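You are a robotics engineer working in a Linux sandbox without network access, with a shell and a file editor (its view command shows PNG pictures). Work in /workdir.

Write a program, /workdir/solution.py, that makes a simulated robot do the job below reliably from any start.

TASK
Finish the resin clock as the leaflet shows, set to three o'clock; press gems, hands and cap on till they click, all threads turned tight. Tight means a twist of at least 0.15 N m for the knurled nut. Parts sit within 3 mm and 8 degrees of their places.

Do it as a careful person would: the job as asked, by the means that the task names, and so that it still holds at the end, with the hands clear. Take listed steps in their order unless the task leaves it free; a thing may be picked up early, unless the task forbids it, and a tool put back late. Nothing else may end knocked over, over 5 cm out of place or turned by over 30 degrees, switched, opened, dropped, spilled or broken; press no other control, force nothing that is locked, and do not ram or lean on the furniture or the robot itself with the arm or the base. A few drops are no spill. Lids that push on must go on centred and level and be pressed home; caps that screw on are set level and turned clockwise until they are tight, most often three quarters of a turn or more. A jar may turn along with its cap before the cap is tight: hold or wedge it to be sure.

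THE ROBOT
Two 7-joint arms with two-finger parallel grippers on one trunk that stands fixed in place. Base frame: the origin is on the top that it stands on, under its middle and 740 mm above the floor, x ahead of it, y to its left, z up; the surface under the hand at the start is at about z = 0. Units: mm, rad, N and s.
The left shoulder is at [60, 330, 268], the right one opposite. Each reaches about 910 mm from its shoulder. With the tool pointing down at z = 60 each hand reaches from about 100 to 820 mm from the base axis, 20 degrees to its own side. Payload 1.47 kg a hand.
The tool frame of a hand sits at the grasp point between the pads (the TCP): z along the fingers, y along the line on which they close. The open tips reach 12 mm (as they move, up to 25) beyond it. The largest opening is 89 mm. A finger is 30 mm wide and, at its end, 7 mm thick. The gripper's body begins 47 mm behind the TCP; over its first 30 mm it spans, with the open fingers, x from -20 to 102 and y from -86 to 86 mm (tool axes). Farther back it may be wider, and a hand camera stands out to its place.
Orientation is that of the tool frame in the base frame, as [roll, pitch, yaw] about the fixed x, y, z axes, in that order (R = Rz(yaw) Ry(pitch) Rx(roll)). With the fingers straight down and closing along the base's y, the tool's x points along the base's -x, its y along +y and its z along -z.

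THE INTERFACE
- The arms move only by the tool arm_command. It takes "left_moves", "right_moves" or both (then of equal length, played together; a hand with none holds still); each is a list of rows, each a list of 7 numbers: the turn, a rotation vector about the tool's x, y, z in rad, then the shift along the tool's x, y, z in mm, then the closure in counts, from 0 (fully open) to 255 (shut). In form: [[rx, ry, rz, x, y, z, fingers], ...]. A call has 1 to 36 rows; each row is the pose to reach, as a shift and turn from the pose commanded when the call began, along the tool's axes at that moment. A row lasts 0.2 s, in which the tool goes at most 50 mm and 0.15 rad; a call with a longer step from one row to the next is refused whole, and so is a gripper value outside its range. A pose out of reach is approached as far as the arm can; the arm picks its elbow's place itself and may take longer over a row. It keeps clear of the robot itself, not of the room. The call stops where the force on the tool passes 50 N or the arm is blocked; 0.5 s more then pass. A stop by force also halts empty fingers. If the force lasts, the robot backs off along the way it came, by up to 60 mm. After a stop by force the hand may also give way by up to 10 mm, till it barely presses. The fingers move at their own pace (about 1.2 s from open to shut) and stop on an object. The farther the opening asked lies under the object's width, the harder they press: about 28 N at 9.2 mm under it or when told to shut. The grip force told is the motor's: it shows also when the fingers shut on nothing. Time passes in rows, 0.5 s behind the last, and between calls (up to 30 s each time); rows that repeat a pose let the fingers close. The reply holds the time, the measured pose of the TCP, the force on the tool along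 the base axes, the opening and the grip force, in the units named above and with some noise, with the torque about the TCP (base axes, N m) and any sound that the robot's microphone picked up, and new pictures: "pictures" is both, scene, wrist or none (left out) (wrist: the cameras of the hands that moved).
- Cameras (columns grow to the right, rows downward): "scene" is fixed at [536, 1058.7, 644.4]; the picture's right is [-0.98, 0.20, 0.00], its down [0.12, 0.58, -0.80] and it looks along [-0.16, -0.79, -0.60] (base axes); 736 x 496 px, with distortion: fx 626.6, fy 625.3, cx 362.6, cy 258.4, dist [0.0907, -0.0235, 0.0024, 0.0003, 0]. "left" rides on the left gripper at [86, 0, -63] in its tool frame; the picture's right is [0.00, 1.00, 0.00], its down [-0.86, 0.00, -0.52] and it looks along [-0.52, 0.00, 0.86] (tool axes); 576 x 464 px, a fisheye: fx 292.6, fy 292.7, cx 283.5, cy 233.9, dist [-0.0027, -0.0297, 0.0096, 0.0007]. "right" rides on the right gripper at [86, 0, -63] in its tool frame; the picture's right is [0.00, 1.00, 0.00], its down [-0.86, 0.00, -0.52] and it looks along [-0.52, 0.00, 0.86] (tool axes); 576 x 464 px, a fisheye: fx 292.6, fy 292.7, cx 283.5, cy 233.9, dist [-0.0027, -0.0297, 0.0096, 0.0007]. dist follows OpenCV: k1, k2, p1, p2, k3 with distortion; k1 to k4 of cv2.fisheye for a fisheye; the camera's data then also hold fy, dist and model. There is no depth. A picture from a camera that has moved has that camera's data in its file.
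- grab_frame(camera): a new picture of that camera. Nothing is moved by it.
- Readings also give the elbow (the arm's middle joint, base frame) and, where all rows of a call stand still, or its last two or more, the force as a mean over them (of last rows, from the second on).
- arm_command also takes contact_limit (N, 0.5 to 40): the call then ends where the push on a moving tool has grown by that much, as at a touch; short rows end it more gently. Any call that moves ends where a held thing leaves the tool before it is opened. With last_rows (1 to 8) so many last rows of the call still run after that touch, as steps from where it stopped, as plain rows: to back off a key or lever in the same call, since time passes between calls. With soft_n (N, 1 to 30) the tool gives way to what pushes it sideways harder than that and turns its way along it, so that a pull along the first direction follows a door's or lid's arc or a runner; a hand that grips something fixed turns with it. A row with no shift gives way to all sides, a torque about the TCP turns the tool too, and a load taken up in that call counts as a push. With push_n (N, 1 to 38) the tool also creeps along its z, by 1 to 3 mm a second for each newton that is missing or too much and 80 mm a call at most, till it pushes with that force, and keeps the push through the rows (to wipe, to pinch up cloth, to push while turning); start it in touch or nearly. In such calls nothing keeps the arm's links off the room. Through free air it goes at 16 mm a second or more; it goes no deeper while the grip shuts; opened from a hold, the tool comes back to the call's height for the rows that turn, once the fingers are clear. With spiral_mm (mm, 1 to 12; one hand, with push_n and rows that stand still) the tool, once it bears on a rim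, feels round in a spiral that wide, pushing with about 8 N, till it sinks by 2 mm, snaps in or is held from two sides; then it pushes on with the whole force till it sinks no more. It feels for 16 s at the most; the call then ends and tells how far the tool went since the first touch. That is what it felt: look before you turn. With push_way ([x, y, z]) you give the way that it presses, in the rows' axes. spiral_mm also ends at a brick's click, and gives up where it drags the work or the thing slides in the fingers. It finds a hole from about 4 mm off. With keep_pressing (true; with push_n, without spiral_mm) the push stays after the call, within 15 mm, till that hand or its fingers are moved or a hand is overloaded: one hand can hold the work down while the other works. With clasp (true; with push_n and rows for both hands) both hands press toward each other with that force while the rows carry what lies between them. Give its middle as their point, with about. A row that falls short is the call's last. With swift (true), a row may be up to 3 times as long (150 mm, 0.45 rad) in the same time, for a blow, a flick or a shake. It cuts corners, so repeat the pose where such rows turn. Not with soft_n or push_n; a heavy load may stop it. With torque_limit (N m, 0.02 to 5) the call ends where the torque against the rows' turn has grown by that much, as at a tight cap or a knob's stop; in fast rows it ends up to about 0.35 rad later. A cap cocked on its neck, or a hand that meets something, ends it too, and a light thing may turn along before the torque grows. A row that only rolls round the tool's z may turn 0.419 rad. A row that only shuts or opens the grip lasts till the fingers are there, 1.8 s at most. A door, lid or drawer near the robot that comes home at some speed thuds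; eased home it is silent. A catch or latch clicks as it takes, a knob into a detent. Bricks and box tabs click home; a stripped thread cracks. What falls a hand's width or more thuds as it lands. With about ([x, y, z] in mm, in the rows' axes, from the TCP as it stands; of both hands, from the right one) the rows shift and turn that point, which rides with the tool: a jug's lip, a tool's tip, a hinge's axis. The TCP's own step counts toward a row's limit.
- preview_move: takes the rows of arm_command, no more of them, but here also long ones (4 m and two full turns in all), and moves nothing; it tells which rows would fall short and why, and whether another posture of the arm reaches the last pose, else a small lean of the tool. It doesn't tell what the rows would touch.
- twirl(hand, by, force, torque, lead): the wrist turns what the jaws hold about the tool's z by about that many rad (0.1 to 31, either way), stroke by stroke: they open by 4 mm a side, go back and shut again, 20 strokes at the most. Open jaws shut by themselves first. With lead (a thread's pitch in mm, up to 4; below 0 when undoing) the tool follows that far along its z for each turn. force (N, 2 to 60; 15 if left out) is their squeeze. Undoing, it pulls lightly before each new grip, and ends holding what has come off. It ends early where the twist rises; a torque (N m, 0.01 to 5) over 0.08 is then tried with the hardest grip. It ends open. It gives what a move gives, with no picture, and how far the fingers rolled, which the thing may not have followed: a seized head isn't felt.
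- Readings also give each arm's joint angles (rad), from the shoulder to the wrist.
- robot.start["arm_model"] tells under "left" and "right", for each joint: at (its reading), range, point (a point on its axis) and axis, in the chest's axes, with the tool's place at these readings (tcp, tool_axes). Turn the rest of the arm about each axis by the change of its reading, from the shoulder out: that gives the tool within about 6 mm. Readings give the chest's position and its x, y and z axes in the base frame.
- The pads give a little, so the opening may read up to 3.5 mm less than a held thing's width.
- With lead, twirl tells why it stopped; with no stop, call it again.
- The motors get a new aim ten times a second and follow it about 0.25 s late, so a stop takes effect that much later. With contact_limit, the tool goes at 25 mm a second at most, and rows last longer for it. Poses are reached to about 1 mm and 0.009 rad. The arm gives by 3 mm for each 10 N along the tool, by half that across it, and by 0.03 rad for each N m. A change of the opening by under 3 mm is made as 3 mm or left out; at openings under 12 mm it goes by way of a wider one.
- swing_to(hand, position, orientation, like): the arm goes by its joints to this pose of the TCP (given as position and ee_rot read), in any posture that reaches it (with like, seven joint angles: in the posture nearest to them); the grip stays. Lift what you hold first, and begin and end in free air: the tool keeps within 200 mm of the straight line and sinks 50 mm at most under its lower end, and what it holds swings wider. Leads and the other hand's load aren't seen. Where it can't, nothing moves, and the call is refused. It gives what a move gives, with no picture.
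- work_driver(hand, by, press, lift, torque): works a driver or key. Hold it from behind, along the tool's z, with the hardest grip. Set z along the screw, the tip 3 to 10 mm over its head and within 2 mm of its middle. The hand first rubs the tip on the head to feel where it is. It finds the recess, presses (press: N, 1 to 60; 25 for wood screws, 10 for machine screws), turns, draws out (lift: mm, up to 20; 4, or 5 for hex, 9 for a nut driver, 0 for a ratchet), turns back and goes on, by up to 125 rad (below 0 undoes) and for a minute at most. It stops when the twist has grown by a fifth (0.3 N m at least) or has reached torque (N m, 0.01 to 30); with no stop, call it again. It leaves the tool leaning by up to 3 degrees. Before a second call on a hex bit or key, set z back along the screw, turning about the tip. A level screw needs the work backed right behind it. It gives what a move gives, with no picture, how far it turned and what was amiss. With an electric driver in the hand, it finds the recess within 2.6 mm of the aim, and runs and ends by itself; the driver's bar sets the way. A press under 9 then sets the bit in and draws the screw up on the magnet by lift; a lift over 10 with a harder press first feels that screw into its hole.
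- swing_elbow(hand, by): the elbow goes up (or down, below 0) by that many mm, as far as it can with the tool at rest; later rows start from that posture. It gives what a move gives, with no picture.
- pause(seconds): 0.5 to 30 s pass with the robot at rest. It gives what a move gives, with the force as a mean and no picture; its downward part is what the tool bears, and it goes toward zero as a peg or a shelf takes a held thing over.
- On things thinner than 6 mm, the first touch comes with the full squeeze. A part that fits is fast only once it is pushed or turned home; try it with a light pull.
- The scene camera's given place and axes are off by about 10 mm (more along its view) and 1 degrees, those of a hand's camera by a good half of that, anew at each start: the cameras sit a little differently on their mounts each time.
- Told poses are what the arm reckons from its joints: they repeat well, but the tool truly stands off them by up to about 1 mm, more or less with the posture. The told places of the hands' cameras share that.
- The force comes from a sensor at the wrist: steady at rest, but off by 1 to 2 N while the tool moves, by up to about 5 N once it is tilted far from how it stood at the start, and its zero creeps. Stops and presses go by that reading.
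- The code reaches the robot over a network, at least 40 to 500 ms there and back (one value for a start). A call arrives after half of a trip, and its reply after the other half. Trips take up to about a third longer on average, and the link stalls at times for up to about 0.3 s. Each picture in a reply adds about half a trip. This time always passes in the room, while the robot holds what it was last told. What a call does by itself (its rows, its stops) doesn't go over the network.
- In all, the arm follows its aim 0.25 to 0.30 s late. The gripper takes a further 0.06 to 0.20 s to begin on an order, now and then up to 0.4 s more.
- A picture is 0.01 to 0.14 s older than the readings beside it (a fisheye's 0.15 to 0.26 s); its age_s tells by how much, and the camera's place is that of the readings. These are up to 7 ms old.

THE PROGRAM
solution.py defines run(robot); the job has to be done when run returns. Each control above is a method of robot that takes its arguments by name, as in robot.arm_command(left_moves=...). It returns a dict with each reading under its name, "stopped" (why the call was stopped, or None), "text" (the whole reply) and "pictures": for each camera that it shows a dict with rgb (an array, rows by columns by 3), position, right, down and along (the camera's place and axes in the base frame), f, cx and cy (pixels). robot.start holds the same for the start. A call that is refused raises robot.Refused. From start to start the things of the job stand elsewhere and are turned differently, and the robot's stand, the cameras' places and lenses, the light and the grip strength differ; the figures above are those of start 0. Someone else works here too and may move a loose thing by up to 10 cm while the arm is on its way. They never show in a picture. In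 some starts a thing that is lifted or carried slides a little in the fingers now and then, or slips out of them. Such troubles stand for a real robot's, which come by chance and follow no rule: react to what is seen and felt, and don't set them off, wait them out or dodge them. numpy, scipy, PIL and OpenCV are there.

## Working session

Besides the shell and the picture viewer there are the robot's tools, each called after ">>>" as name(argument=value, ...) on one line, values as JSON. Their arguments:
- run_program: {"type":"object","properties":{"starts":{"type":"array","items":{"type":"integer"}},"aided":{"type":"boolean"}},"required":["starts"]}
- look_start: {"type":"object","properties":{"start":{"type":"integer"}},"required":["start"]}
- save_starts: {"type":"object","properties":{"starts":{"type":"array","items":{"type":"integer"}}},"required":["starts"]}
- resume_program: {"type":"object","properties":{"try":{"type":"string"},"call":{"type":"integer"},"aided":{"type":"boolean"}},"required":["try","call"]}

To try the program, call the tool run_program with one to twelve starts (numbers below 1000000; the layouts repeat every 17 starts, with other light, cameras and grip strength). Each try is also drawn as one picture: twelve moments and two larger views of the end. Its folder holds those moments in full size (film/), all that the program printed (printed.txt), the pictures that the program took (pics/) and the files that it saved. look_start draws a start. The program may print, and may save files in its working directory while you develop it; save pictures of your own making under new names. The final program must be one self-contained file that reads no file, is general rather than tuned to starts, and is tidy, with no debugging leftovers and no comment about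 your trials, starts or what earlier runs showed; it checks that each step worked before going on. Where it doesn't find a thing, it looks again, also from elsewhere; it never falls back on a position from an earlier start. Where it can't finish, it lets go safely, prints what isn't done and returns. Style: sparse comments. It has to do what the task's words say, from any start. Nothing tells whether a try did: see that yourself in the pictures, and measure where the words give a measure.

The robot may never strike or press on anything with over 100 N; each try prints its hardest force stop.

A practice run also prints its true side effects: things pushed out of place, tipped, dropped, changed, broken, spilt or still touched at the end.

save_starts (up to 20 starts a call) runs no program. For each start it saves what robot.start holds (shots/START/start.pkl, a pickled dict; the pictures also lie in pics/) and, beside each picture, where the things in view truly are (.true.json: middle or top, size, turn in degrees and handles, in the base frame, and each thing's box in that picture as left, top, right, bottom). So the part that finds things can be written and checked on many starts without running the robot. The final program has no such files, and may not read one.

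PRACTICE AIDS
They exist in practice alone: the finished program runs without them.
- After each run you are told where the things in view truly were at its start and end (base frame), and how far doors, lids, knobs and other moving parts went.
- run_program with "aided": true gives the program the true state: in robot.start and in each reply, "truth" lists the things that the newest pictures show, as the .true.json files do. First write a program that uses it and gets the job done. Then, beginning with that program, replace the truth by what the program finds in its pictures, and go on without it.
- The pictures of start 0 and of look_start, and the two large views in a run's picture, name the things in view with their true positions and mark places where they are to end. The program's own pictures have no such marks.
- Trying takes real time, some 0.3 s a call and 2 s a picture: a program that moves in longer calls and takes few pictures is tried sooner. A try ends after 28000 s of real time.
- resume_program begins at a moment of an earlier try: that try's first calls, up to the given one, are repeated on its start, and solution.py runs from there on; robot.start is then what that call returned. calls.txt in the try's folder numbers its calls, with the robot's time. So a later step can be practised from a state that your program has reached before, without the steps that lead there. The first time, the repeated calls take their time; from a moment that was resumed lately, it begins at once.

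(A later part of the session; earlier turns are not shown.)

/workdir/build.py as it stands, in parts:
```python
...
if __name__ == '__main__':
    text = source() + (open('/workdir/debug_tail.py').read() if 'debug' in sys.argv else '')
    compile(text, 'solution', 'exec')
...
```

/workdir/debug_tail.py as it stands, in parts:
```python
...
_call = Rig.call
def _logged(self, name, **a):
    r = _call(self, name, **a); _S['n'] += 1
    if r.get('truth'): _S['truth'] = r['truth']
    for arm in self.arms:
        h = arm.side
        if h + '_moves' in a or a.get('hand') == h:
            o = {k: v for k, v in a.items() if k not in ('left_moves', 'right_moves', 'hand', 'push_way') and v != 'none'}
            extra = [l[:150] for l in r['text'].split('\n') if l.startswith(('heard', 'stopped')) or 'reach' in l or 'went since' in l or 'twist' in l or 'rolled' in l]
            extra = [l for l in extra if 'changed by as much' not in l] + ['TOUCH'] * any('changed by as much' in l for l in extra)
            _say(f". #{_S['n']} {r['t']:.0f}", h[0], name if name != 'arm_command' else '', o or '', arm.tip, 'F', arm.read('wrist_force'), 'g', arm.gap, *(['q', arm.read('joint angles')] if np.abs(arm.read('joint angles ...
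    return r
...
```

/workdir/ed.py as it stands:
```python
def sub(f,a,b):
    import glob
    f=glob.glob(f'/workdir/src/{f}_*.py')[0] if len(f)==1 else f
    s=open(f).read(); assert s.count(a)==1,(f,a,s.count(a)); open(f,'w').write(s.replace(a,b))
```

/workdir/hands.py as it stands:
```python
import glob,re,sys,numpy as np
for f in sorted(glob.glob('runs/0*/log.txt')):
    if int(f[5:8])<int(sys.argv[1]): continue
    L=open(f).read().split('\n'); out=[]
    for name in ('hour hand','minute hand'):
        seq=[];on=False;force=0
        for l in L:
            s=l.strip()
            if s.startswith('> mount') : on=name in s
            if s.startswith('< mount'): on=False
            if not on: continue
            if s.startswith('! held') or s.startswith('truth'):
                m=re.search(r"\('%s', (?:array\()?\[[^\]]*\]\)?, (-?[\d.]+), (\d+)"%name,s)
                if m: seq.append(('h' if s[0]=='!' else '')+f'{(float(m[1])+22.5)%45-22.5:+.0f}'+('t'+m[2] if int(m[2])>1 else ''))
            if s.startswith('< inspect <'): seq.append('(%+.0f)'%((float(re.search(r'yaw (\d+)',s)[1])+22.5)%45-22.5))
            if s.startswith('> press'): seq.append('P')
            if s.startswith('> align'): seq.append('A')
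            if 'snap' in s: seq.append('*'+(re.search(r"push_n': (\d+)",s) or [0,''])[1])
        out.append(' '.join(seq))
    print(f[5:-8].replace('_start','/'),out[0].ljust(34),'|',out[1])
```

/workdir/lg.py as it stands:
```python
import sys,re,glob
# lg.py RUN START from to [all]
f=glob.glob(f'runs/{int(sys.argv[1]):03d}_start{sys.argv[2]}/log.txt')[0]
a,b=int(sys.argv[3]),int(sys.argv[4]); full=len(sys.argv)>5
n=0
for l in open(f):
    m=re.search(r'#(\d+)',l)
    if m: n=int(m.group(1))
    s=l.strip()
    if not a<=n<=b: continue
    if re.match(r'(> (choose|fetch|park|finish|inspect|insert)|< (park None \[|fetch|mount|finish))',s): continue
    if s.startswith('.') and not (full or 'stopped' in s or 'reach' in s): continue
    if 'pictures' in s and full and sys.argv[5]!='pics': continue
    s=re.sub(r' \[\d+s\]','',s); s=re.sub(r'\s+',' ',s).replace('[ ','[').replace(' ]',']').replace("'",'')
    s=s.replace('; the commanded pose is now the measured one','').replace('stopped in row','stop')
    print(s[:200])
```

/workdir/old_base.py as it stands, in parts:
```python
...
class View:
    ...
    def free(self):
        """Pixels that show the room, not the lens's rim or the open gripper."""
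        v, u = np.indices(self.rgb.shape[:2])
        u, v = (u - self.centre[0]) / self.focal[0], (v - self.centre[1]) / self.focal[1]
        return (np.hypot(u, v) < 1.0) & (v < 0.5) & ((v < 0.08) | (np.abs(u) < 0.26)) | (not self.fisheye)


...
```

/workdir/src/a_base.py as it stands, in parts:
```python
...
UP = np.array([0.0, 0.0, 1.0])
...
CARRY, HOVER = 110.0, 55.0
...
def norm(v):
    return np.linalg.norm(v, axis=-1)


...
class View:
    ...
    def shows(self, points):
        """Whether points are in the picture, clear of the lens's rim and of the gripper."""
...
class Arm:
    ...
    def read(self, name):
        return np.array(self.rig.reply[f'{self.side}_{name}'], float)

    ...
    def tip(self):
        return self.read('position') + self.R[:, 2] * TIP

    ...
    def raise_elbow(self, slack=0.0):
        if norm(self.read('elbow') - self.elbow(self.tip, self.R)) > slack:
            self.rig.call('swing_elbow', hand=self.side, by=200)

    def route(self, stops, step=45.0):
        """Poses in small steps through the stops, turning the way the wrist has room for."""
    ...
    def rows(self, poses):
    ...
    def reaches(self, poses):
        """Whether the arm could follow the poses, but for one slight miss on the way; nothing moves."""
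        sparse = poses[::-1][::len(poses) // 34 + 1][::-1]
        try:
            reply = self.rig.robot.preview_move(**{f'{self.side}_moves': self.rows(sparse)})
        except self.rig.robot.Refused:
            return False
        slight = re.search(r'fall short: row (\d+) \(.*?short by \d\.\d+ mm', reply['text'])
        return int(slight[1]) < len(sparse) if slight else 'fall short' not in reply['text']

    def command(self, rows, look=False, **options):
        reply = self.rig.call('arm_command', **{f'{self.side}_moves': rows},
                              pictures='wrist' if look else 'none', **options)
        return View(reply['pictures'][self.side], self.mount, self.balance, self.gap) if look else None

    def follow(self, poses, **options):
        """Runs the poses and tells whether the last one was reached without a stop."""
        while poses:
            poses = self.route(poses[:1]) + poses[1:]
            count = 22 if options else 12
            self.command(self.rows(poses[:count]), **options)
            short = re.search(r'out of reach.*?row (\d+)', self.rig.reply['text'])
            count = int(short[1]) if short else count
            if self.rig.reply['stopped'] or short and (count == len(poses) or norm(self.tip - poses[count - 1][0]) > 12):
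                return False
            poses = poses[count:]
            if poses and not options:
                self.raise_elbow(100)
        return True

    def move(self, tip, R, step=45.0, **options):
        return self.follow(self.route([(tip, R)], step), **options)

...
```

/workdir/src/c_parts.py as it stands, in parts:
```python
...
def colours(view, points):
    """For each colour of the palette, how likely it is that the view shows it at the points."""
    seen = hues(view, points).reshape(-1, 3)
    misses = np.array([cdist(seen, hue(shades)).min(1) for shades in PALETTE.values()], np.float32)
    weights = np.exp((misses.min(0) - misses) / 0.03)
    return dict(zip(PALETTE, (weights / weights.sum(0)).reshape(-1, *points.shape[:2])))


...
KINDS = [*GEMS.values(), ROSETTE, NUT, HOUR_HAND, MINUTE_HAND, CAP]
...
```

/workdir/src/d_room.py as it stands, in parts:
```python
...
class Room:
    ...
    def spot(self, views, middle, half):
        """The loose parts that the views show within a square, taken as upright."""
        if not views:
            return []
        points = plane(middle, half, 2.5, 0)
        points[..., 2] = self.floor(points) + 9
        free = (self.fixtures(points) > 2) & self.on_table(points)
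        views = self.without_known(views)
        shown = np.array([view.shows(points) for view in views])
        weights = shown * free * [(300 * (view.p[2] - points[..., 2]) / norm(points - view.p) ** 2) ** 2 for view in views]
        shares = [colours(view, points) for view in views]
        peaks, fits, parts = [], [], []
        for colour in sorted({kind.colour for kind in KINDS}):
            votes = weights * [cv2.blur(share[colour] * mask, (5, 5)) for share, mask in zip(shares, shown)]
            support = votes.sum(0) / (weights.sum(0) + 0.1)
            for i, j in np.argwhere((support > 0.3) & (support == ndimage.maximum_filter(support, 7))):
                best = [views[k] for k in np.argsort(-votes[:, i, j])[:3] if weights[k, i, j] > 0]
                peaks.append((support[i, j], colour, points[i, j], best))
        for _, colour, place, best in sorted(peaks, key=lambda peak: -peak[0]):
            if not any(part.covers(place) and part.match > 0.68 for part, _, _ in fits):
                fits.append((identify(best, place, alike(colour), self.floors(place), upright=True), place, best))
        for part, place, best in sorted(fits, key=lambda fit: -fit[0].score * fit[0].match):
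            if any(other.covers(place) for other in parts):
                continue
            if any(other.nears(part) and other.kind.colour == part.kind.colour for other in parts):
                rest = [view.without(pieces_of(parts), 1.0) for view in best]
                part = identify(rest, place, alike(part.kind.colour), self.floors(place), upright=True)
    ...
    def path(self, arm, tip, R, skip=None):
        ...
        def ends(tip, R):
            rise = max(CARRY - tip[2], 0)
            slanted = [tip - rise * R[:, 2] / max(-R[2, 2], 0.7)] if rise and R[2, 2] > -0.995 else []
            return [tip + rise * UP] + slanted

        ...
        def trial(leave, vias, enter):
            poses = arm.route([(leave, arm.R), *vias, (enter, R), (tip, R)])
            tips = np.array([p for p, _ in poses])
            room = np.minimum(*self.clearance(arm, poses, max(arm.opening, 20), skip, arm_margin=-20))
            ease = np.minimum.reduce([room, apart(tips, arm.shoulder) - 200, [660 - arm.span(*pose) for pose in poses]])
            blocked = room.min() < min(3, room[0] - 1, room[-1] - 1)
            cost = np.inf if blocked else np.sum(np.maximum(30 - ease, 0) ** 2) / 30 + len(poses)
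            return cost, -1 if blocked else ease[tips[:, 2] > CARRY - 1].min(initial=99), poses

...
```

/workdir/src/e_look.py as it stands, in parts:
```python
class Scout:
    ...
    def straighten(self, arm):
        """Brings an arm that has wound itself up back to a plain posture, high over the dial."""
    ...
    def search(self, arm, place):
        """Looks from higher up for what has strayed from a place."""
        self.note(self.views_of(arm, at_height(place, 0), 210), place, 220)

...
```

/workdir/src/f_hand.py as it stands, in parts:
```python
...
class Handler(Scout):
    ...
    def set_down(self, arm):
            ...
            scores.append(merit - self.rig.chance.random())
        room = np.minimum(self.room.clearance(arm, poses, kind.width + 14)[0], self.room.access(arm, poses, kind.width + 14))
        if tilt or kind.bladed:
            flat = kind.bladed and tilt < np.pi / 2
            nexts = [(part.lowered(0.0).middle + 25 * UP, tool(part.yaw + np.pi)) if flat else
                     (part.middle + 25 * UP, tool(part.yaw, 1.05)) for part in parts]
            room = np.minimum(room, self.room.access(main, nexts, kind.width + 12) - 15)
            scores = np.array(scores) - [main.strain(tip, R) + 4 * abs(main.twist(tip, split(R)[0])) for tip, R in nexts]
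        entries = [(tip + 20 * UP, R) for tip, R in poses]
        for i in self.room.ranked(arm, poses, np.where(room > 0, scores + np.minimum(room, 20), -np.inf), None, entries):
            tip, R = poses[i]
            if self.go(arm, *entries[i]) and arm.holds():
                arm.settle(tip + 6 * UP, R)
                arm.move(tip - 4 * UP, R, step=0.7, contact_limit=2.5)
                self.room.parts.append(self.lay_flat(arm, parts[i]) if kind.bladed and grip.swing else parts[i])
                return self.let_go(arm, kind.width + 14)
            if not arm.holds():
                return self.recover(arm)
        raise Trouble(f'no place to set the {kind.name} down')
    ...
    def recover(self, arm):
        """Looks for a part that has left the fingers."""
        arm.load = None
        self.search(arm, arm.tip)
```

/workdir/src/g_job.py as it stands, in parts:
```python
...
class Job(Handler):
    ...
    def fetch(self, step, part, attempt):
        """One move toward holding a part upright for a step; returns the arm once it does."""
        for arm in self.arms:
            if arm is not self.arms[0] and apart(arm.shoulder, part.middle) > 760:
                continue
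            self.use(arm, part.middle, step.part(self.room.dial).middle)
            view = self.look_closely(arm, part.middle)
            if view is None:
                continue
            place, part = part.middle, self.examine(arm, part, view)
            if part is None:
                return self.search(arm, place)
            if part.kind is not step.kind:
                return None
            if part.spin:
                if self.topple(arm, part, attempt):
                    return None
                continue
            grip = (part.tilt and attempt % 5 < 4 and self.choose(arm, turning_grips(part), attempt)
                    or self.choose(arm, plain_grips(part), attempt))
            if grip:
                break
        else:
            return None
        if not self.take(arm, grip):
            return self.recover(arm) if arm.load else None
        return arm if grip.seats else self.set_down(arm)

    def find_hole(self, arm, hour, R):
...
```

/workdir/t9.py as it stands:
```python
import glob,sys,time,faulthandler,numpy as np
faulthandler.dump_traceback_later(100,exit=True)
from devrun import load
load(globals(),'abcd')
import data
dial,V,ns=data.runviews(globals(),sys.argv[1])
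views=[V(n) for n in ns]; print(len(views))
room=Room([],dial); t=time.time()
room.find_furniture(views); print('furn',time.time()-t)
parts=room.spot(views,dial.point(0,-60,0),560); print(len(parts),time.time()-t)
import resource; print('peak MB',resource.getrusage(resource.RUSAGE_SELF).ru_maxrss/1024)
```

```bash
cd /workdir; rm -f runs/034_start39/cases.pkl; python3 - <<'EOF'
from ed import sub
s=open('src/a_base.py').read()
a=s.index('    def follow('); b=s.index('    def move(')
s=s[:a]+'''    def follow(self, poses, **options):
        """Runs the poses and tells whether the last one was reached without a stop."""
        count = 22 if options else 12
        for _ in range(len(poses) // count + 3):
            poses = self.route(poses[:1]) + poses[1:]
            self.command(self.rows(poses[:count]), **options)
            poses = poses[count:]
            if self.rig.reply['stopped'] or 'out of reach' in self.rig.reply['text']:
                return False
            if not poses:
                return True
            if not options:
                self.raise_elbow(100)
        return False

'''+s[b:]
open('src/a_base.py','w').write(s)
sub('a','''"""Whether the arm could follow the poses, but for one slight miss on the way; nothing moves."""''','''"""Whether the arm could follow the poses, but for a slight miss of the first; nothing moves."""''')
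sub('a',"""        slight = re.search(r'fall short: row (\\d+) \\(.*?short by \\d\\.\\d+ mm', reply['text'])
        return int(slight[1]) < len(sparse) if slight else 'fall short' not in reply['text']
""","""        slight = len(sparse) > 1 and re.search(r'row 1 \\(row 1: the arm would meet[^;]*; short by [0-6]\\.', reply['text'])
        return bool(slight) or 'fall short' not in reply['text']
""")
sub('d',"            rise = max(CARRY - tip[2], 0)\n","            rise = CARRY - tip[2] if tip[2] < CARRY - 8 else 0\n")
sub('d',"tips[:, 2] > CARRY - 1]","tips[:, 2] > CARRY - 9]")
sub('d',"""        shown = np.array([view.shows(points) for view in views])
        weights = shown * free * [(300 * (view.p[2] - points[..., 2]) / norm(points - view.p) ** 2) ** 2 for view in views]
        shares = [colours(view, points) for view in views]
        peaks, fits, parts = [], [], []
        for colour in sorted({kind.colour for kind in KINDS}):
            votes = weights * [cv2.blur(share[colour] * mask, (5, 5)) for share, mask in zip(shares, shown)]
            support = votes.sum(0) / (weights.sum(0) + 0.1)
            for i, j in np.argwhere((support > 0.3) & (support == ndimage.maximum_filter(support, 7))):
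                best = [views[k] for k in np.argsort(-votes[:, i, j])[:3] if weights[k, i, j] > 0]
                peaks.append((support[i, j], colour, points[i, j], best))
""","""        names = sorted({kind.colour for kind in KINDS})
        votes, total = np.zeros((len(names), len(views), *free.shape), np.float16), 0.1
        for k, view in enumerate(views):
            shown, share = view.shows(points), colours(view, points)
            weight = shown * free * (300 * (view.p[2] - points[..., 2]) / norm(points - view.p) ** 2) ** 2
            votes[:, k] = [weight * (cv2.blur(share[name] * shown, (5, 5)) + 0.001) for name in names]
            total = total + weight
        peaks, fits, parts = [], [], []
        for colour, vote in zip(names, votes):
            support = vote.sum(0, dtype=float) / total
            for i, j in np.argwhere((support > 0.3) & (support == ndimage.maximum_filter(support, 7))):
                best = [views[k] for k in np.argsort(-vote[:, i, j])[:3] if vote[k, i, j] > 0]
                peaks.append((support[i, j], colour, points[i, j], best))
""")
sub('f',"""        entries = [(tip + 20 * UP, R) for tip, R in poses]
""","""        entries = [(tip + 20 * UP, R) for tip, R in poses]
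        self.straighten(arm)
""")
sub('f',"""                return self.recover(arm)
        raise Trouble""","""                return self.recover(arm)
            self.straighten(arm)
        raise Trouble""")
sub('debug_tail.py',"""    r = _call(self, name, **a); _S['n'] += 1
""","""    if _S['n'] > 2200 or _time.time() - _S['t0'] > 5000: raise RuntimeError('watchdog')
    r = _call(self, name, **a); _S['n'] += 1
""")
EOF
python3 build.py debug; timeout 200 python3 t9.py runs/034_start32 2>&1 | tail -3
python3 lg.py 34 34 0 2000 | grep -B9 -A3 "< take False" | cut -c1-170 | head -64
```

```text
furn 3.7117671966552734
18 22.444221019744873
peak MB 250.703125
. #245 555 l {contact_limit: 5} [261.6 309.7 26.3] F [0.7 -0.2 0.] g 30.3 left hand out of reach, approached as far as the arm can: row 3 (row 3: the arm would meet the r
. #246 556 l {contact_limit: 5} [261.6 309.7 26.3] F [0.6 -0.3 -0.1] g 30.3 left hand out of reach, approached as far as the arm can: row 1 (row 1: the arm would meet the
. #247 557 l {contact_limit: 5} [261.6 309.7 26.3] F [0.7 -0.1 0.] g 30.3 left hand out of reach, approached as far as the arm can: row 1 (row 1: the arm would meet the r
. #248 558 l {contact_limit: 5} [261.6 309.7 26.3] F [0.7 -0.3 -0.1] g 30.3 left hand out of reach, approached as far as the arm can: row 1 (row 1: the arm would meet the
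. #249 560 l {contact_limit: 5} [261.6 309.7 26.3] F [0.6 -0.3 -0.1] g 30.3 left hand out of reach, approached as far as the arm can: row 1 (row 1: the arm would meet the
. #250 561 l {contact_limit: 5} [261.6 309.7 26.3] F [0.6 -0.2 -0.1] g 30.3 left hand out of reach, approached as far as the arm can: row 1 (row 1: the arm would meet the
. #251 562 l {contact_limit: 5} [261.6 309.7 26.3] F [0.6 -0.3 0.1] g 30.3 left hand out of reach, approached as far as the arm can: row 1 (row 1: the arm would meet the 
> search #253 l [253.4 309.8 12.5]
< search None
< take False
> examine #261 l <red gem [739. 335.5 12.5] yaw 0 tilt 0 fl 0 m 0.91 s 394 mg inf>
< examine <red gem [739.4 335.8 12.5] yaw 0 tilt 0 fl 0 m 0.94 s 545 mg 295>
truth [(red gem, [739.0, 336.0, 11.0], 1.0, 0)]
--
. #314 704 l {contact_limit: 5} [262.4 309.2 24.8] F [1.1 -0.1 -0.2] g 29.1 left hand out of reach, approached as far as the arm can: row 1 (row 1: the arm would meet the
. #315 705 l {contact_limit: 5} [262.4 309.2 24.8] F [1. -0.2 -0.1] g 29.1 left hand out of reach, approached as far as the arm can: row 1 (row 1: the arm would meet the 
. #316 706 l {contact_limit: 5} [262.4 309.2 24.8] F [1.1 0. -0.1] g 29.1 left hand out of reach, approached as far as the arm can: row 1 (row 1: the arm would meet the r
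. #317 707 l {contact_limit: 5} [262.4 309.2 24.8] F [1.1 -0.2 -0.2] g 29.1 left hand out of reach, approached as far as the arm can: row 1 (row 1: the arm would meet the
. #318 708 l {contact_limit: 5} [262.4 309.2 24.8] F [1.1 -0.2 -0.2] g 29.1 left hand out of reach, approached as far as the arm can: row 1 (row 1: the arm would meet the
. #319 710 l {contact_limit: 5} [262.4 309.2 24.8] F [1.1 -0.2 -0.2] g 29.1 left hand out of reach, approached as far as the arm can: row 1 (row 1: the arm would meet the
. #320 711 l {contact_limit: 5} [262.4 309.2 24.8] F [1.1 -0.2 -0.2] g 29.1 left hand out of reach, approached as far as the arm can: row 1 (row 1: the arm would meet the
> search #322 l [253.6 309.4 12.5]
< search None
< take False
> examine #329 l <red gem [253.4 309.3 12.5] yaw 0 tilt 0 fl 0 m 0.82 s 348 mg inf>
< examine <red gem [253.4 309.7 12.5] yaw 0 tilt 0 fl 0 m 0.92 s 524 mg 231>
truth [(red gem, [254.0, 310.0, 11.0], 5.0, 0)]
--
. #337 754 l {contact_limit: 5} [262.2 309.3 24.5] F [0.5 -0.2 0.] g 30.0 left hand out of reach, approached as far as the arm can: row 4 (row 4: the arm would meet the r
. #338 755 l {contact_limit: 5} [262.2 309.4 24.5] F [0.5 -0.1 0.1] g 30.0 left hand out of reach, approached as far as the arm can: row 1 (row 1: the arm would meet the 
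. #339 756 l {contact_limit: 5} [262.2 309.4 24.5] F [0.5 -0.2 0.1] g 30.0 left hand out of reach, approached as far as the arm can: row 1 (row 1: the arm would meet the 
. #340 757 l {contact_limit: 5} [262.2 309.4 24.5] F [0.6 -0.1 0.] g 30.0 left hand out of reach, approached as far as the arm can: row 1 (row 1: the arm would meet the r
. #341 758 l {contact_limit: 5} [262.2 309.4 24.5] F [0.6 -0.2 0.1] g 30.0 left hand out of reach, approached as far as the arm can: row 1 (row 1: the arm would meet the 
. #342 759 l {contact_limit: 5} [262.2 309.4 24.5] F [0.6 -0.2 0.] g 30.0 left hand out of reach, approached as far as the arm can: row 1 (row 1: the arm would meet the r
. #343 760 l {contact_limit: 5} [262.2 309.4 24.5] F [0.6 -0.2 0.1] g 30.0 left hand out of reach, approached as far as the arm can: row 1 (row 1: the arm would meet the 
> search #345 l [253.4 309.7 12.5]
< search None
< take False
> examine #352 l <red gem [253.3 309.5 12.5] yaw 0 tilt 0 fl 0 m 0.82 s 351 mg inf>
< examine <red gem [253. 309.8 12.5] yaw 0 tilt 0 fl 0 m 0.92 s 522 mg 204>
truth [(red gem, [254.0, 310.0, 11.0], 5.0, 0)]
--
. #360 804 l {contact_limit: 5} [262.1 309.9 26.3] F [0.9 -0.2 -0.4] g 29.7 left hand out of reach, approached as far as the arm can: row 3 (row 3: the arm would meet the
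. #361 805 l {contact_limit: 5} [262.1 309.9 26.3] F [0.8 -0.2 -0.3] g 29.7 left hand out of reach, approached as far as the arm can: row 1 (row 1: the arm would meet the
. #362 806 l {contact_limit: 5} [262.1 309.9 26.3] F [0.9 -0.3 -0.3] g 29.7 left hand out of reach, approached as far as the arm can: row 1 (row 1: the arm would meet the
. #363 808 l {contact_limit: 5} [262.1 309.9 26.3] F [0.9 -0.3 -0.3] g 29.7 left hand out of reach, approached as far as the arm can: row 1 (row 1: the arm would meet the
. #364 809 l {contact_limit: 5} [262.1 309.9 26.3] F [0.8 -0.3 -0.4] g 29.7 left hand out of reach, approached as far as the arm can: row 1 (row 1: the arm would meet the
. #365 810 l {contact_limit: 5} [262.1 309.9 26.3] F [0.9 -0.4 -0.3] g 29.7 left hand out of reach, approached as far as the arm can: row 1 (row 1: the arm would meet the
. #366 811 l {contact_limit: 5} [262.1 309.9 26.3] F [0.9 -0.3 -0.3] g 29.7 left hand out of reach, approached as far as the arm can: row 1 (row 1: the arm would meet the
> search #368 l [253. 309.8 12.5]
< search None
< take False
> examine #375 l <red gem [253.3 309.2 12.5] yaw 0 tilt 0 fl 0 m 0.83 s 359 mg inf>
< examine <red gem [253.6 309.4 12.5] yaw 0 tilt 0 fl 0 m 0.93 s 536 mg 239>
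truth [(red gem, [254.0, 310.0, 11.0], 5.0, 0)]
--
. #383 853 l {contact_limit: 5} [260.8 307.5 25.4] F [0.5 -0.3 -0.3] g 30.0 left hand out of reach, approached as far as the arm can: row 3 (row 3: the arm would meet the
. #384 854 l {contact_limit: 5} [260.9 307.5 25.4] F [0.6 -0.3 -0.3] g 30.0 left hand out of reach, approached as far as the arm can: row 1 (row 1: the arm would meet the
. #385 855 l {contact_limit: 5} [260.9 307.5 25.4] F [0.6 -0.2 -0.3] g 30.0 left hand out of reach, approached as far as the arm can: row 1 (row 1: the arm would meet the
. #386 856 l {contact_limit: 5} [260.9 307.5 25.4] F [0.6 -0.3 -0.2] g 30.0 left hand out of reach, approached as far as the arm can: row 1 (row 1: the arm would meet the
. #387 858 l {contact_limit: 5} [260.9 307.5 25.4] F [0.5 -0.2 -0.3] g 30.0 left hand out of reach, approached as far as the arm can: row 1 (row 1: the arm would meet the
. #388 859 l {contact_limit: 5} [260.9 307.5 25.4] F [0.7 -0.3 -0.3] g 30.0 left hand out of reach, approached as far as the arm can: row 1 (row 1: the arm would meet the
. #389 860 l {contact_limit: 5} [260.9 307.5 25.4] F [0.7 -0.2 -0.1] g 30.0 left hand out of reach, approached as far as the arm can: row 1 (row 1: the arm would meet the
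> search #391 l [253.6 309.4 12.5]
```

```bash
cd /workdir; python3 hands.py 34; python3 lg.py 34 36 0 2000 all | grep -B14 -A8 "passed\|over 50\|force" | cut -c1-200 | head -60
```

```text
034/29 h+0 (+0) +0 P *14 (+2) +0          | h+0 (+0) +0t5 P *14 (-1) +0
034/30 h+1 (+2) +1 P *22 (+2) +1          | h+0 (+1) +0t5 P *30 (+0) +0
034/31 h+0 (+2) +1 P *30 (+1) +1          | h+0 (+0) -1t5 P *14 (+0) -1
034/32                                    | 
034/33 h+1 (+2) +1 P *14 (-2) -3          | h-1 (+0) +0t5 P *14 (+1) +1
034/34 h-1 (-5) -4 A (+1) +0 P *14 (+1) +0 | h+0 (+7) +7t5 A (-4) -5t5 A (-5) -5t5 A (-7) -8t5 A (+11) +11t5 A (+2) +2t5 P *30 (+4) +4
034/35 h+1 (+2) +2 P *14 (+3) +2          | h+6t2 (+8) +8t5 A (-5) -6t5 A (-1) -1t5 P *30 (+0) -1
034/36 h+0 (+0) +0 P *14 (-2) -2          | h-1 (-1) -1t5 P *30 (+1) +1
034/37 h+0 (+1) +0 P *14 (+1) +0          | h+0 (+1) +0t5 P *30 (+2) +1
034/38                                    | 
034/39                                    | 
034/40                                    | 
< insert True
. #821 2048 r [362.2 -270. 73.3] F [0.2 1.6 -0.1] g 25.5
. #822 2050 r [360.6 -269.4 97.4] F [0.1 1.7 -0.3] g 25.5
. #823 2052 r [361.6 -270.2 145.9] F [0.2 1.6 -0.3] g 25.5
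< inspect <cap [360.3 -270.6 76.] yaw 360 tilt 0 fl 70 m 0.00 s 0 mg 0>
truth [(pink rosette, [361.0, -270.0, 36.0], 0.0, 0), (knurled nut, [361.0, -270.0, 44.0], -90.0, 0)]
> press #824 r cap [362.3 -269.9 76.3]
. #825 2056 r [362. -269.6 95.4] F [0.5 1.6 0.1] g 0.0
. #826 2059 r {contact_limit: 4.0} [363. -269.9 84.1] F [0. 1.4 0.6] g 0.0 TOUCH
. #827 2061 r {push_n: 14} [364.1 -269.6 83.2] F [-4.8 2.1 13.7] g 0.0
. #828 2063 r {push_n: 22} [364.2 -269.4 83.] F [-7.6 2.2 20.9] g 0.0
. #829 2065 r {push_n: 30} [364.2 -269.5 82.9] F [-11.2 1.2 28.4] g 0.0
. #830 2067 r {push_n: 38} [364.2 -269.7 82.6] F [-16.3 -0.1 37.7] g 0.0
. #831 2068 r [364.1 -269.7 82.4] F [-17.7 -0.2 41.1] g 0.0
. #832 2069 r [364. -269.6 82.9] F [-2.2 1.2 3.8] g 0.0 heard: snap stop 1 (right hand): the force on the tool passed its limit at 50 N (the readings are from after the stop); the commanded pose is no
. #833 2070 r [363.9 -269.5 90.2] F [0.3 1.5 -0.2] g 0.0
. #834 2072 r [363.9 -269.6 90.1] F [0.2 1.4 -0.2] g 29.9
. #835 2074 r [363.6 -269.3 119.6] F [0.3 1.4 -0.4] g 29.9
< press True
. #836 2076 r [361. -269.6 146.5] F [0.2 1.5 -0.3] g 29.9
< inspect <cap [360.3 -269.9 76.] yaw 360 tilt 0 fl 70 m 0.00 s 0 mg 0>
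truth [(pink rosette, [361.0, -270.0, 36.0], 0.0, 0), (knurled nut, [361.0, -270.0, 44.0], -90.0, 0)]
. #838 2078 r [360.7 -270.4 200.5] F [0.3 1.3 0.] g 29.9
```

```bash
cd /workdir; sumry(){ python3 lg.py 34 $1 $2 $3 | grep -E "^(< examine|truth|< choose|< take|> (recover|search|survey|set_down)|> mount)" | awk '/^truth/{if(!e) next} {e=/^< examine/; print}' | sed 's/ swing/ sw/; s/ depth [-0-9.]*//; s/ open.*//; s/ mg [0-9inf]*>//; s/^< //' | cut -c1-110; }; echo == 40; sumry 40 540 646; echo == 36; sumry 36 0 900 | grep -B4 -A3 -E "set_down|search|survey" | head -90
```

```text
== 40
take True
> set_down #545 r
examine <green gem [393.2 -695.5 9.] yaw 119 tilt 90 fl 0 m 0.82 s 377
truth [(green gem, [395.0, -697.0, 9.0], 31.0, 90)]
choose <grip green gem yaw 119 lean 0.93 sw -1.57 tip [394.5 -697.9 13.2]
take True
> set_down #568 r
examine <green gem [396.2 -694.8 12.5] yaw 0 tilt 0 fl 0 m 0.82 s 392
truth [(green gem, [396.0, -695.0, 11.0], 65.0, 0)]
choose <grip green gem yaw 150 lean 0.00 sw 0.00 tip [396.2 -694.8 10.5]
take True
> mount #586 r green gem at 8
> recover #587 r
> search #587 r [361.6 -495.3 110.]
examine <green gem [373.1 -553.3 9.] yaw 97 tilt 90 fl 0 m 0.80 s 346
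truth [(green gem, [372.0, -557.0, 9.0], 4.0, 90)]
choose <grip green gem yaw 277 lean -0.52 sw 1.57 tip [372.8 -551.2 8.7]
take True
> set_down #606 r
> recover #607 r
> search #607 r [379.1 -594.6 109.8]
examine <green gem [387. -581.7 8.5] yaw 0 tilt 180 fl 0 m 0.89 s 432
truth [(green gem, [387.0, -582.0, 11.0], -116.0, 180)]
choose <grip green gem yaw 45 lean 0.00 sw 0.00 tip [387. -581.7 6.5]
take True
> set_down #625 r
examine <green gem [394.9 -694.2 8.5] yaw 0 tilt 180 fl 0 m 0.79 s 320
truth [(green gem, [395.0, -694.0, 11.0], 19.0, 180)]
choose <grip green gem yaw 135 lean 1.05 sw -1.57 tip [397.8 -697.1 14.2]
take True
> set_down #646 r
== 36
> survey #41
examine <black gem [402.4 167.8 12.5] yaw 0 tilt 0 fl 0 m 0.93 s 371
truth [(black gem, [402.0, 167.0, 11.0], -146.0, 0)]
choose <grip black gem yaw 0 lean 0.00 sw 0.00 tip [402.4 167.8 10.5]
--
truth [(black gem, [464.0, -39.0, 11.0], -133.0, 90)]
choose None
choose <grip black gem yaw 220 lean 0.00 sw 0.00 tip [458.6 -42.7 9.]
take True
> set_down #178 r
examine <black gem [360.5 -726.7 11.] yaw 187 tilt 90 fl 0 m 0.91 s 262
truth [(black gem, [362.0, -725.0, 11.0], -84.0, 90)]
choose <grip black gem yaw 7 lean -0.52 sw 1.57 tip [358.4 -727. 8.7]
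take True
> set_down #199 r
examine None
> search #218 r [221. -794.9 12.5]
examine <black gem [267.6 -832.2 8.5] yaw 0 tilt 180 fl 0 m 0.81 s 218
truth [(black gem, [267.0, -832.0, 11.0], 28.0, 180)]
choose <grip black gem yaw 113 lean 1.05 sw -1.57 tip [269.1 -836. 14.2]
take True
> set_down #250 r
examine <black gem [294.9 -759. 11.] yaw 135 tilt 90 fl 0 m 0.84 s 209
truth [(black gem, [295.0, -760.0, 11.0], 30.0, 90)]
choose <grip black gem yaw 135 lean 0.00 sw 0.00 tip [294.9 -759. 9.]
take True
> set_down #273 r
examine <black gem [290.1 -758.7 11.] yaw 113 tilt 90 fl 0 m 0.92 s 278
truth [(black gem, [290.0, -761.0, 11.0], 16.0, 90)]
choose <grip black gem yaw 113 lean 0.93 sw -1.57 tip [290.9 -760.6 13.2]
take True
> set_down #300 r
> survey #307 False
examine <black gem [219.5 -795.6 12.5] yaw 0 tilt 0 fl 0 m 0.92 s 366
truth [(black gem, [219.0, -795.0, 11.0], 43.0, 0)]
choose <grip black gem yaw 45 lean 0.00 sw 0.00 tip [219.5 -795.6 10.5]
--
examine <rosette [118.8 -183. 4.] yaw 52 tilt 0 fl 0 m 0.94 s 1716
truth [(pink rosette, [118.0, -183.0, 4.0], 52.0, 0)]
choose <grip rosette yaw 255 lean -0.20 sw 0.00 tip [118.8 -182.9 4.2]
take True
> set_down #636 r
examine <rosette [291.2 -759. 4.] yaw 337 tilt 0 fl 0 m 0.92 s 1783
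truth [(pink rosette, [290.0, -759.0, 4.0], 158.0, 0)]
choose <grip rosette yaw 360 lean 0.00 sw 0.00 tip [291.2 -759. 1.5]
--
examine <nut [173.2 -338. 4.5] yaw 0 tilt 0 fl 0 m 0.80 s 552
truth [(knurled nut, [173.0, -338.0, 5.0], -24.0, 0)]
choose <grip nut yaw 150 lean -0.40 sw 0.00 tip [166.6 -334.2 7.]
take True
> set_down #688 r
examine <nut [222.2 -794.2 4.5] yaw 0 tilt 0 fl 0 m 0.79 s 625
truth [(knurled nut, [221.0, -794.0, 5.0], 156.0, 0)]
choose <grip nut yaw 75 lean 0.00 sw 0.00 tip [222.2 -794.2 3.3]
```

```bash
cd /workdir; ls; wc -l src/*; cat build.py; cat debug_tail.py
```

```text
__pycache__
ba.py
build.py
cam.py
collect.py
colours.pkl
data.py
debug_tail.py
dev.py
devrun.py
ed.py
exp.py
exp_drop.py
exp_hands.py
handcases.pkl
hands.py
lg.py
mont.py
near.py
old_base.py
pics
runs
shots
slips.py
solution.py
src
src_v1
src_v2
start0
t1.py
t2.py
t3.py
t4.py
t5.py
t6.py
t7.py
t8.py
t9.py
truth.pkl
v
x13.npy
  358 src/a_base.py
   94 src/b_dial.py
  215 src/c_parts.py
  220 src/d_room.py
  169 src/e_look.py
  174 src/f_hand.py
  248 src/g_job.py
 1478 total
import sys, glob
def source(parts=None):
    return ''.join(open(f).read() for f in sorted(glob.glob('/workdir/src/[a-h]_*.py')) if parts is None or f.split('/')[-1][0] in parts)
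if __name__ == '__main__':
    text = source() + (open('/workdir/debug_tail.py').read() if 'debug' in sys.argv else '')
    compile(text, 'solution', 'exec')
    open('/workdir/solution.py', 'w').write(text)


# ---- development logging ----
import time as _time, pickle as _pickle, functools as _ft, traceback as _tb
np.set_printoptions(suppress=True, precision=1, linewidth=200)
_log = open('log.txt', 'w', buffering=1); _S = {'n': 0, 'depth': 0, 't0': _time.time(), 'cases': [], 'truth': []}
def _say(*a): print('  ' * _S['depth'] + ' '.join(str(x) for x in a), file=_log)
def _d(x):
    if isinstance(x, Part): return f'<{x.kind.name} {x.middle} yaw {np.degrees(x.yaw) % 360:.0f} tilt {np.degrees(x.tilt):.0f}{'+-'[int(x.spin<0)]*bool(x.spin)} fl {x.floor:.0f} m {x.match:.2f} s {x.score:.0f} mg {x.margin:.0f}>'
    if isinstance(x, Grip): return f'<grip {x.part.kind.name} yaw {np.degrees(split(x.R)[0]) % 360:.0f} lean {x.lean:.2f} swing {x.swing:.2f} depth {x.depth:.1f} tip {x.tip} open {x.opening}>'
    if isinstance(x, Arm): return x.side[0]
    if isinstance(x, Step): return x.name
    if isinstance(x, np.ndarray): return str(x) if x.ndim == 1 else ''
    if isinstance(x, (list, tuple)): return ' '.join(_d(y) for y in x)
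    return '' if isinstance(x, View) or hasattr(x, '__next__') else str(x)
def _wrap(cls, name):
    f = getattr(cls, name, None)
    if f is None: return
    @_ft.wraps(f)
    def g(self, *a, **k):
        _say(f'> {name} #{_S["n"]}', _d(a)); _S['depth'] += 1
        try: r = f(self, *a, **k)
        finally: _S['depth'] -= 1
        if name == 'press': r = self.rig.clicked
        _say(f'< {name}', _d(r), f'[{_time.time() - _S["t0"]:.0f}s]')
        if name == 'survey':
            for p in self.room.parts: _say('   ', _d(p))
        if name in ('examine', 'inspect') and r is not None:
            t = [t for t in _S['truth'] if apart(t['centre'], r.middle) < (45 if r.kind.bladed else 15)]
            _say('   truth', [(x['name'], x['centre'], x['yaw'], x['tilt']) for x in t])
        if name in ('recover', 'set_down', 'search', 'align', 'topple', 'lay_flat') or name in ('press', 'take', 'mount', 'insert', 'inspect') and not r or name == 'survey' and _S['n'] > 160:
            _S.setdefault('events', []).append(name + ('' if r is None else '+' if r else '-'))
        return r
    setattr(cls, name, g)
for _n in 'survey calibrate search examine choose take set_down recover fetch find_hole insert press tighten mount inspect align finish topple lay_flat'.split(): _wrap(Job, _n)
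_call = Rig.call
def _logged(self, name, **a):
    if _S['n'] > 2200 or _time.time() - _S['t0'] > 5000: raise RuntimeError('watchdog')
    r = _call(self, name, **a); _S['n'] += 1
    if r.get('truth'): _S['truth'] = r['truth']
    for arm in self.arms:
        h = arm.side
        if h + '_moves' in a or a.get('hand') == h:
            o = {k: v for k, v in a.items() if k not in ('left_moves', 'right_moves', 'hand', 'push_way') and v != 'none'}
            extra = [l[:150] for l in r['text'].split('\n') if l.startswith(('heard', 'stopped')) or 'reach' in l or 'went since' in l or 'twist' in l or 'rolled' in l]
            extra = [l for l in extra if 'changed by as much' not in l] + ['TOUCH'] * any('changed by as much' in l for l in extra)
            _say(f". #{_S['n']} {r['t']:.0f}", h[0], name if name != 'arm_command' else '', o or '', arm.tip, 'F', arm.read('wrist_force'), 'g', arm.gap, *(['q', arm.read('joint angles')] if np.abs(arm.read('joint angles')[[2,4]]).max()>.7 else []), *(lambda e: [f'e{e:.0f}'] * int(e > 60))(norm(arm.read('elbow') - arm.elbow(arm.tip, arm.R))), *extra * (name != 'swing_elbow'))
    return r
Rig.call = _logged
_identify = identify
def identify(views, place, kinds, floors, upright=False):
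    r = _identify(views, place, kinds, floors, upright)
    if not upright and len(kinds) == 1:
        _S['cases'].append(([(cv2.imencode('.png', v.rgb)[1], {k: x for k, x in v.picture.items() if k != 'rgb'}, v.p, v.R, v.balance, v.gap) for v in views], place, kinds[0].name, floors, _S['truth']))
    return r
_run = run
def run(robot):
    try: _run(robot)
    except Exception: print(_tb.format_exc()[-900:])
    print('events', ' '.join(_S.get('events', [])), f'calls {_S["n"]} {_time.time() - _S["t0"]:.0f}s')
    if robot.start.get('truth'): _pickle.dump(_S['cases'], open('cases.pkl', 'wb'))

_path, _reaches, _insert = Room.path, Arm.reaches, Job.insert
def _p(self, *a, **k):
    r = _path(self, *a, **k)
    if r is None: _say('! no path', a[1])
    return r
def _r(self, poses):
    r = _reaches(self, poses)
    if not r: _say('! no reach', poses[-1][0], _S.get('why', ''))
    return r
Room.path, Arm.reaches = _p, _r
_touch = Job.touch
def _t(self, arm, tip, R, *a):
    if arm.load and _S['truth'] and arm.load is not _S.get('load'):
        _S['load'] = arm.load; arm.look(); m = arm.tip + arm.R @ arm.load.middle
        _say('! held', [(x['name'], arm.R.T @ (x['centre'] - m), x['yaw'], x['tilt']) for x in _S['truth'] if x['centre'][2] > m[2] - 9 and apart(x['centre'], m) < (45 if arm.load.kind.bladed else 12)])
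    return _touch(self, arm, tip, R, *a)
Job.touch = _t
_unwind = Arm.unwind
def _u(self): _S.setdefault('events', []).append('unwind'); _unwind(self)
Arm.unwind = _u
_init = Rig.__init__
def _i(self, robot):
    _init(self, robot)
    class R:
        def __getattr__(s, n): return getattr(robot, n)
        def preview_move(s, **k):
            r = robot.preview_move(**k); _S['why'] = r['text'].split('(row')[-1][:110]; return r
    self.robot = R()
Rig.__init__ = _i
```

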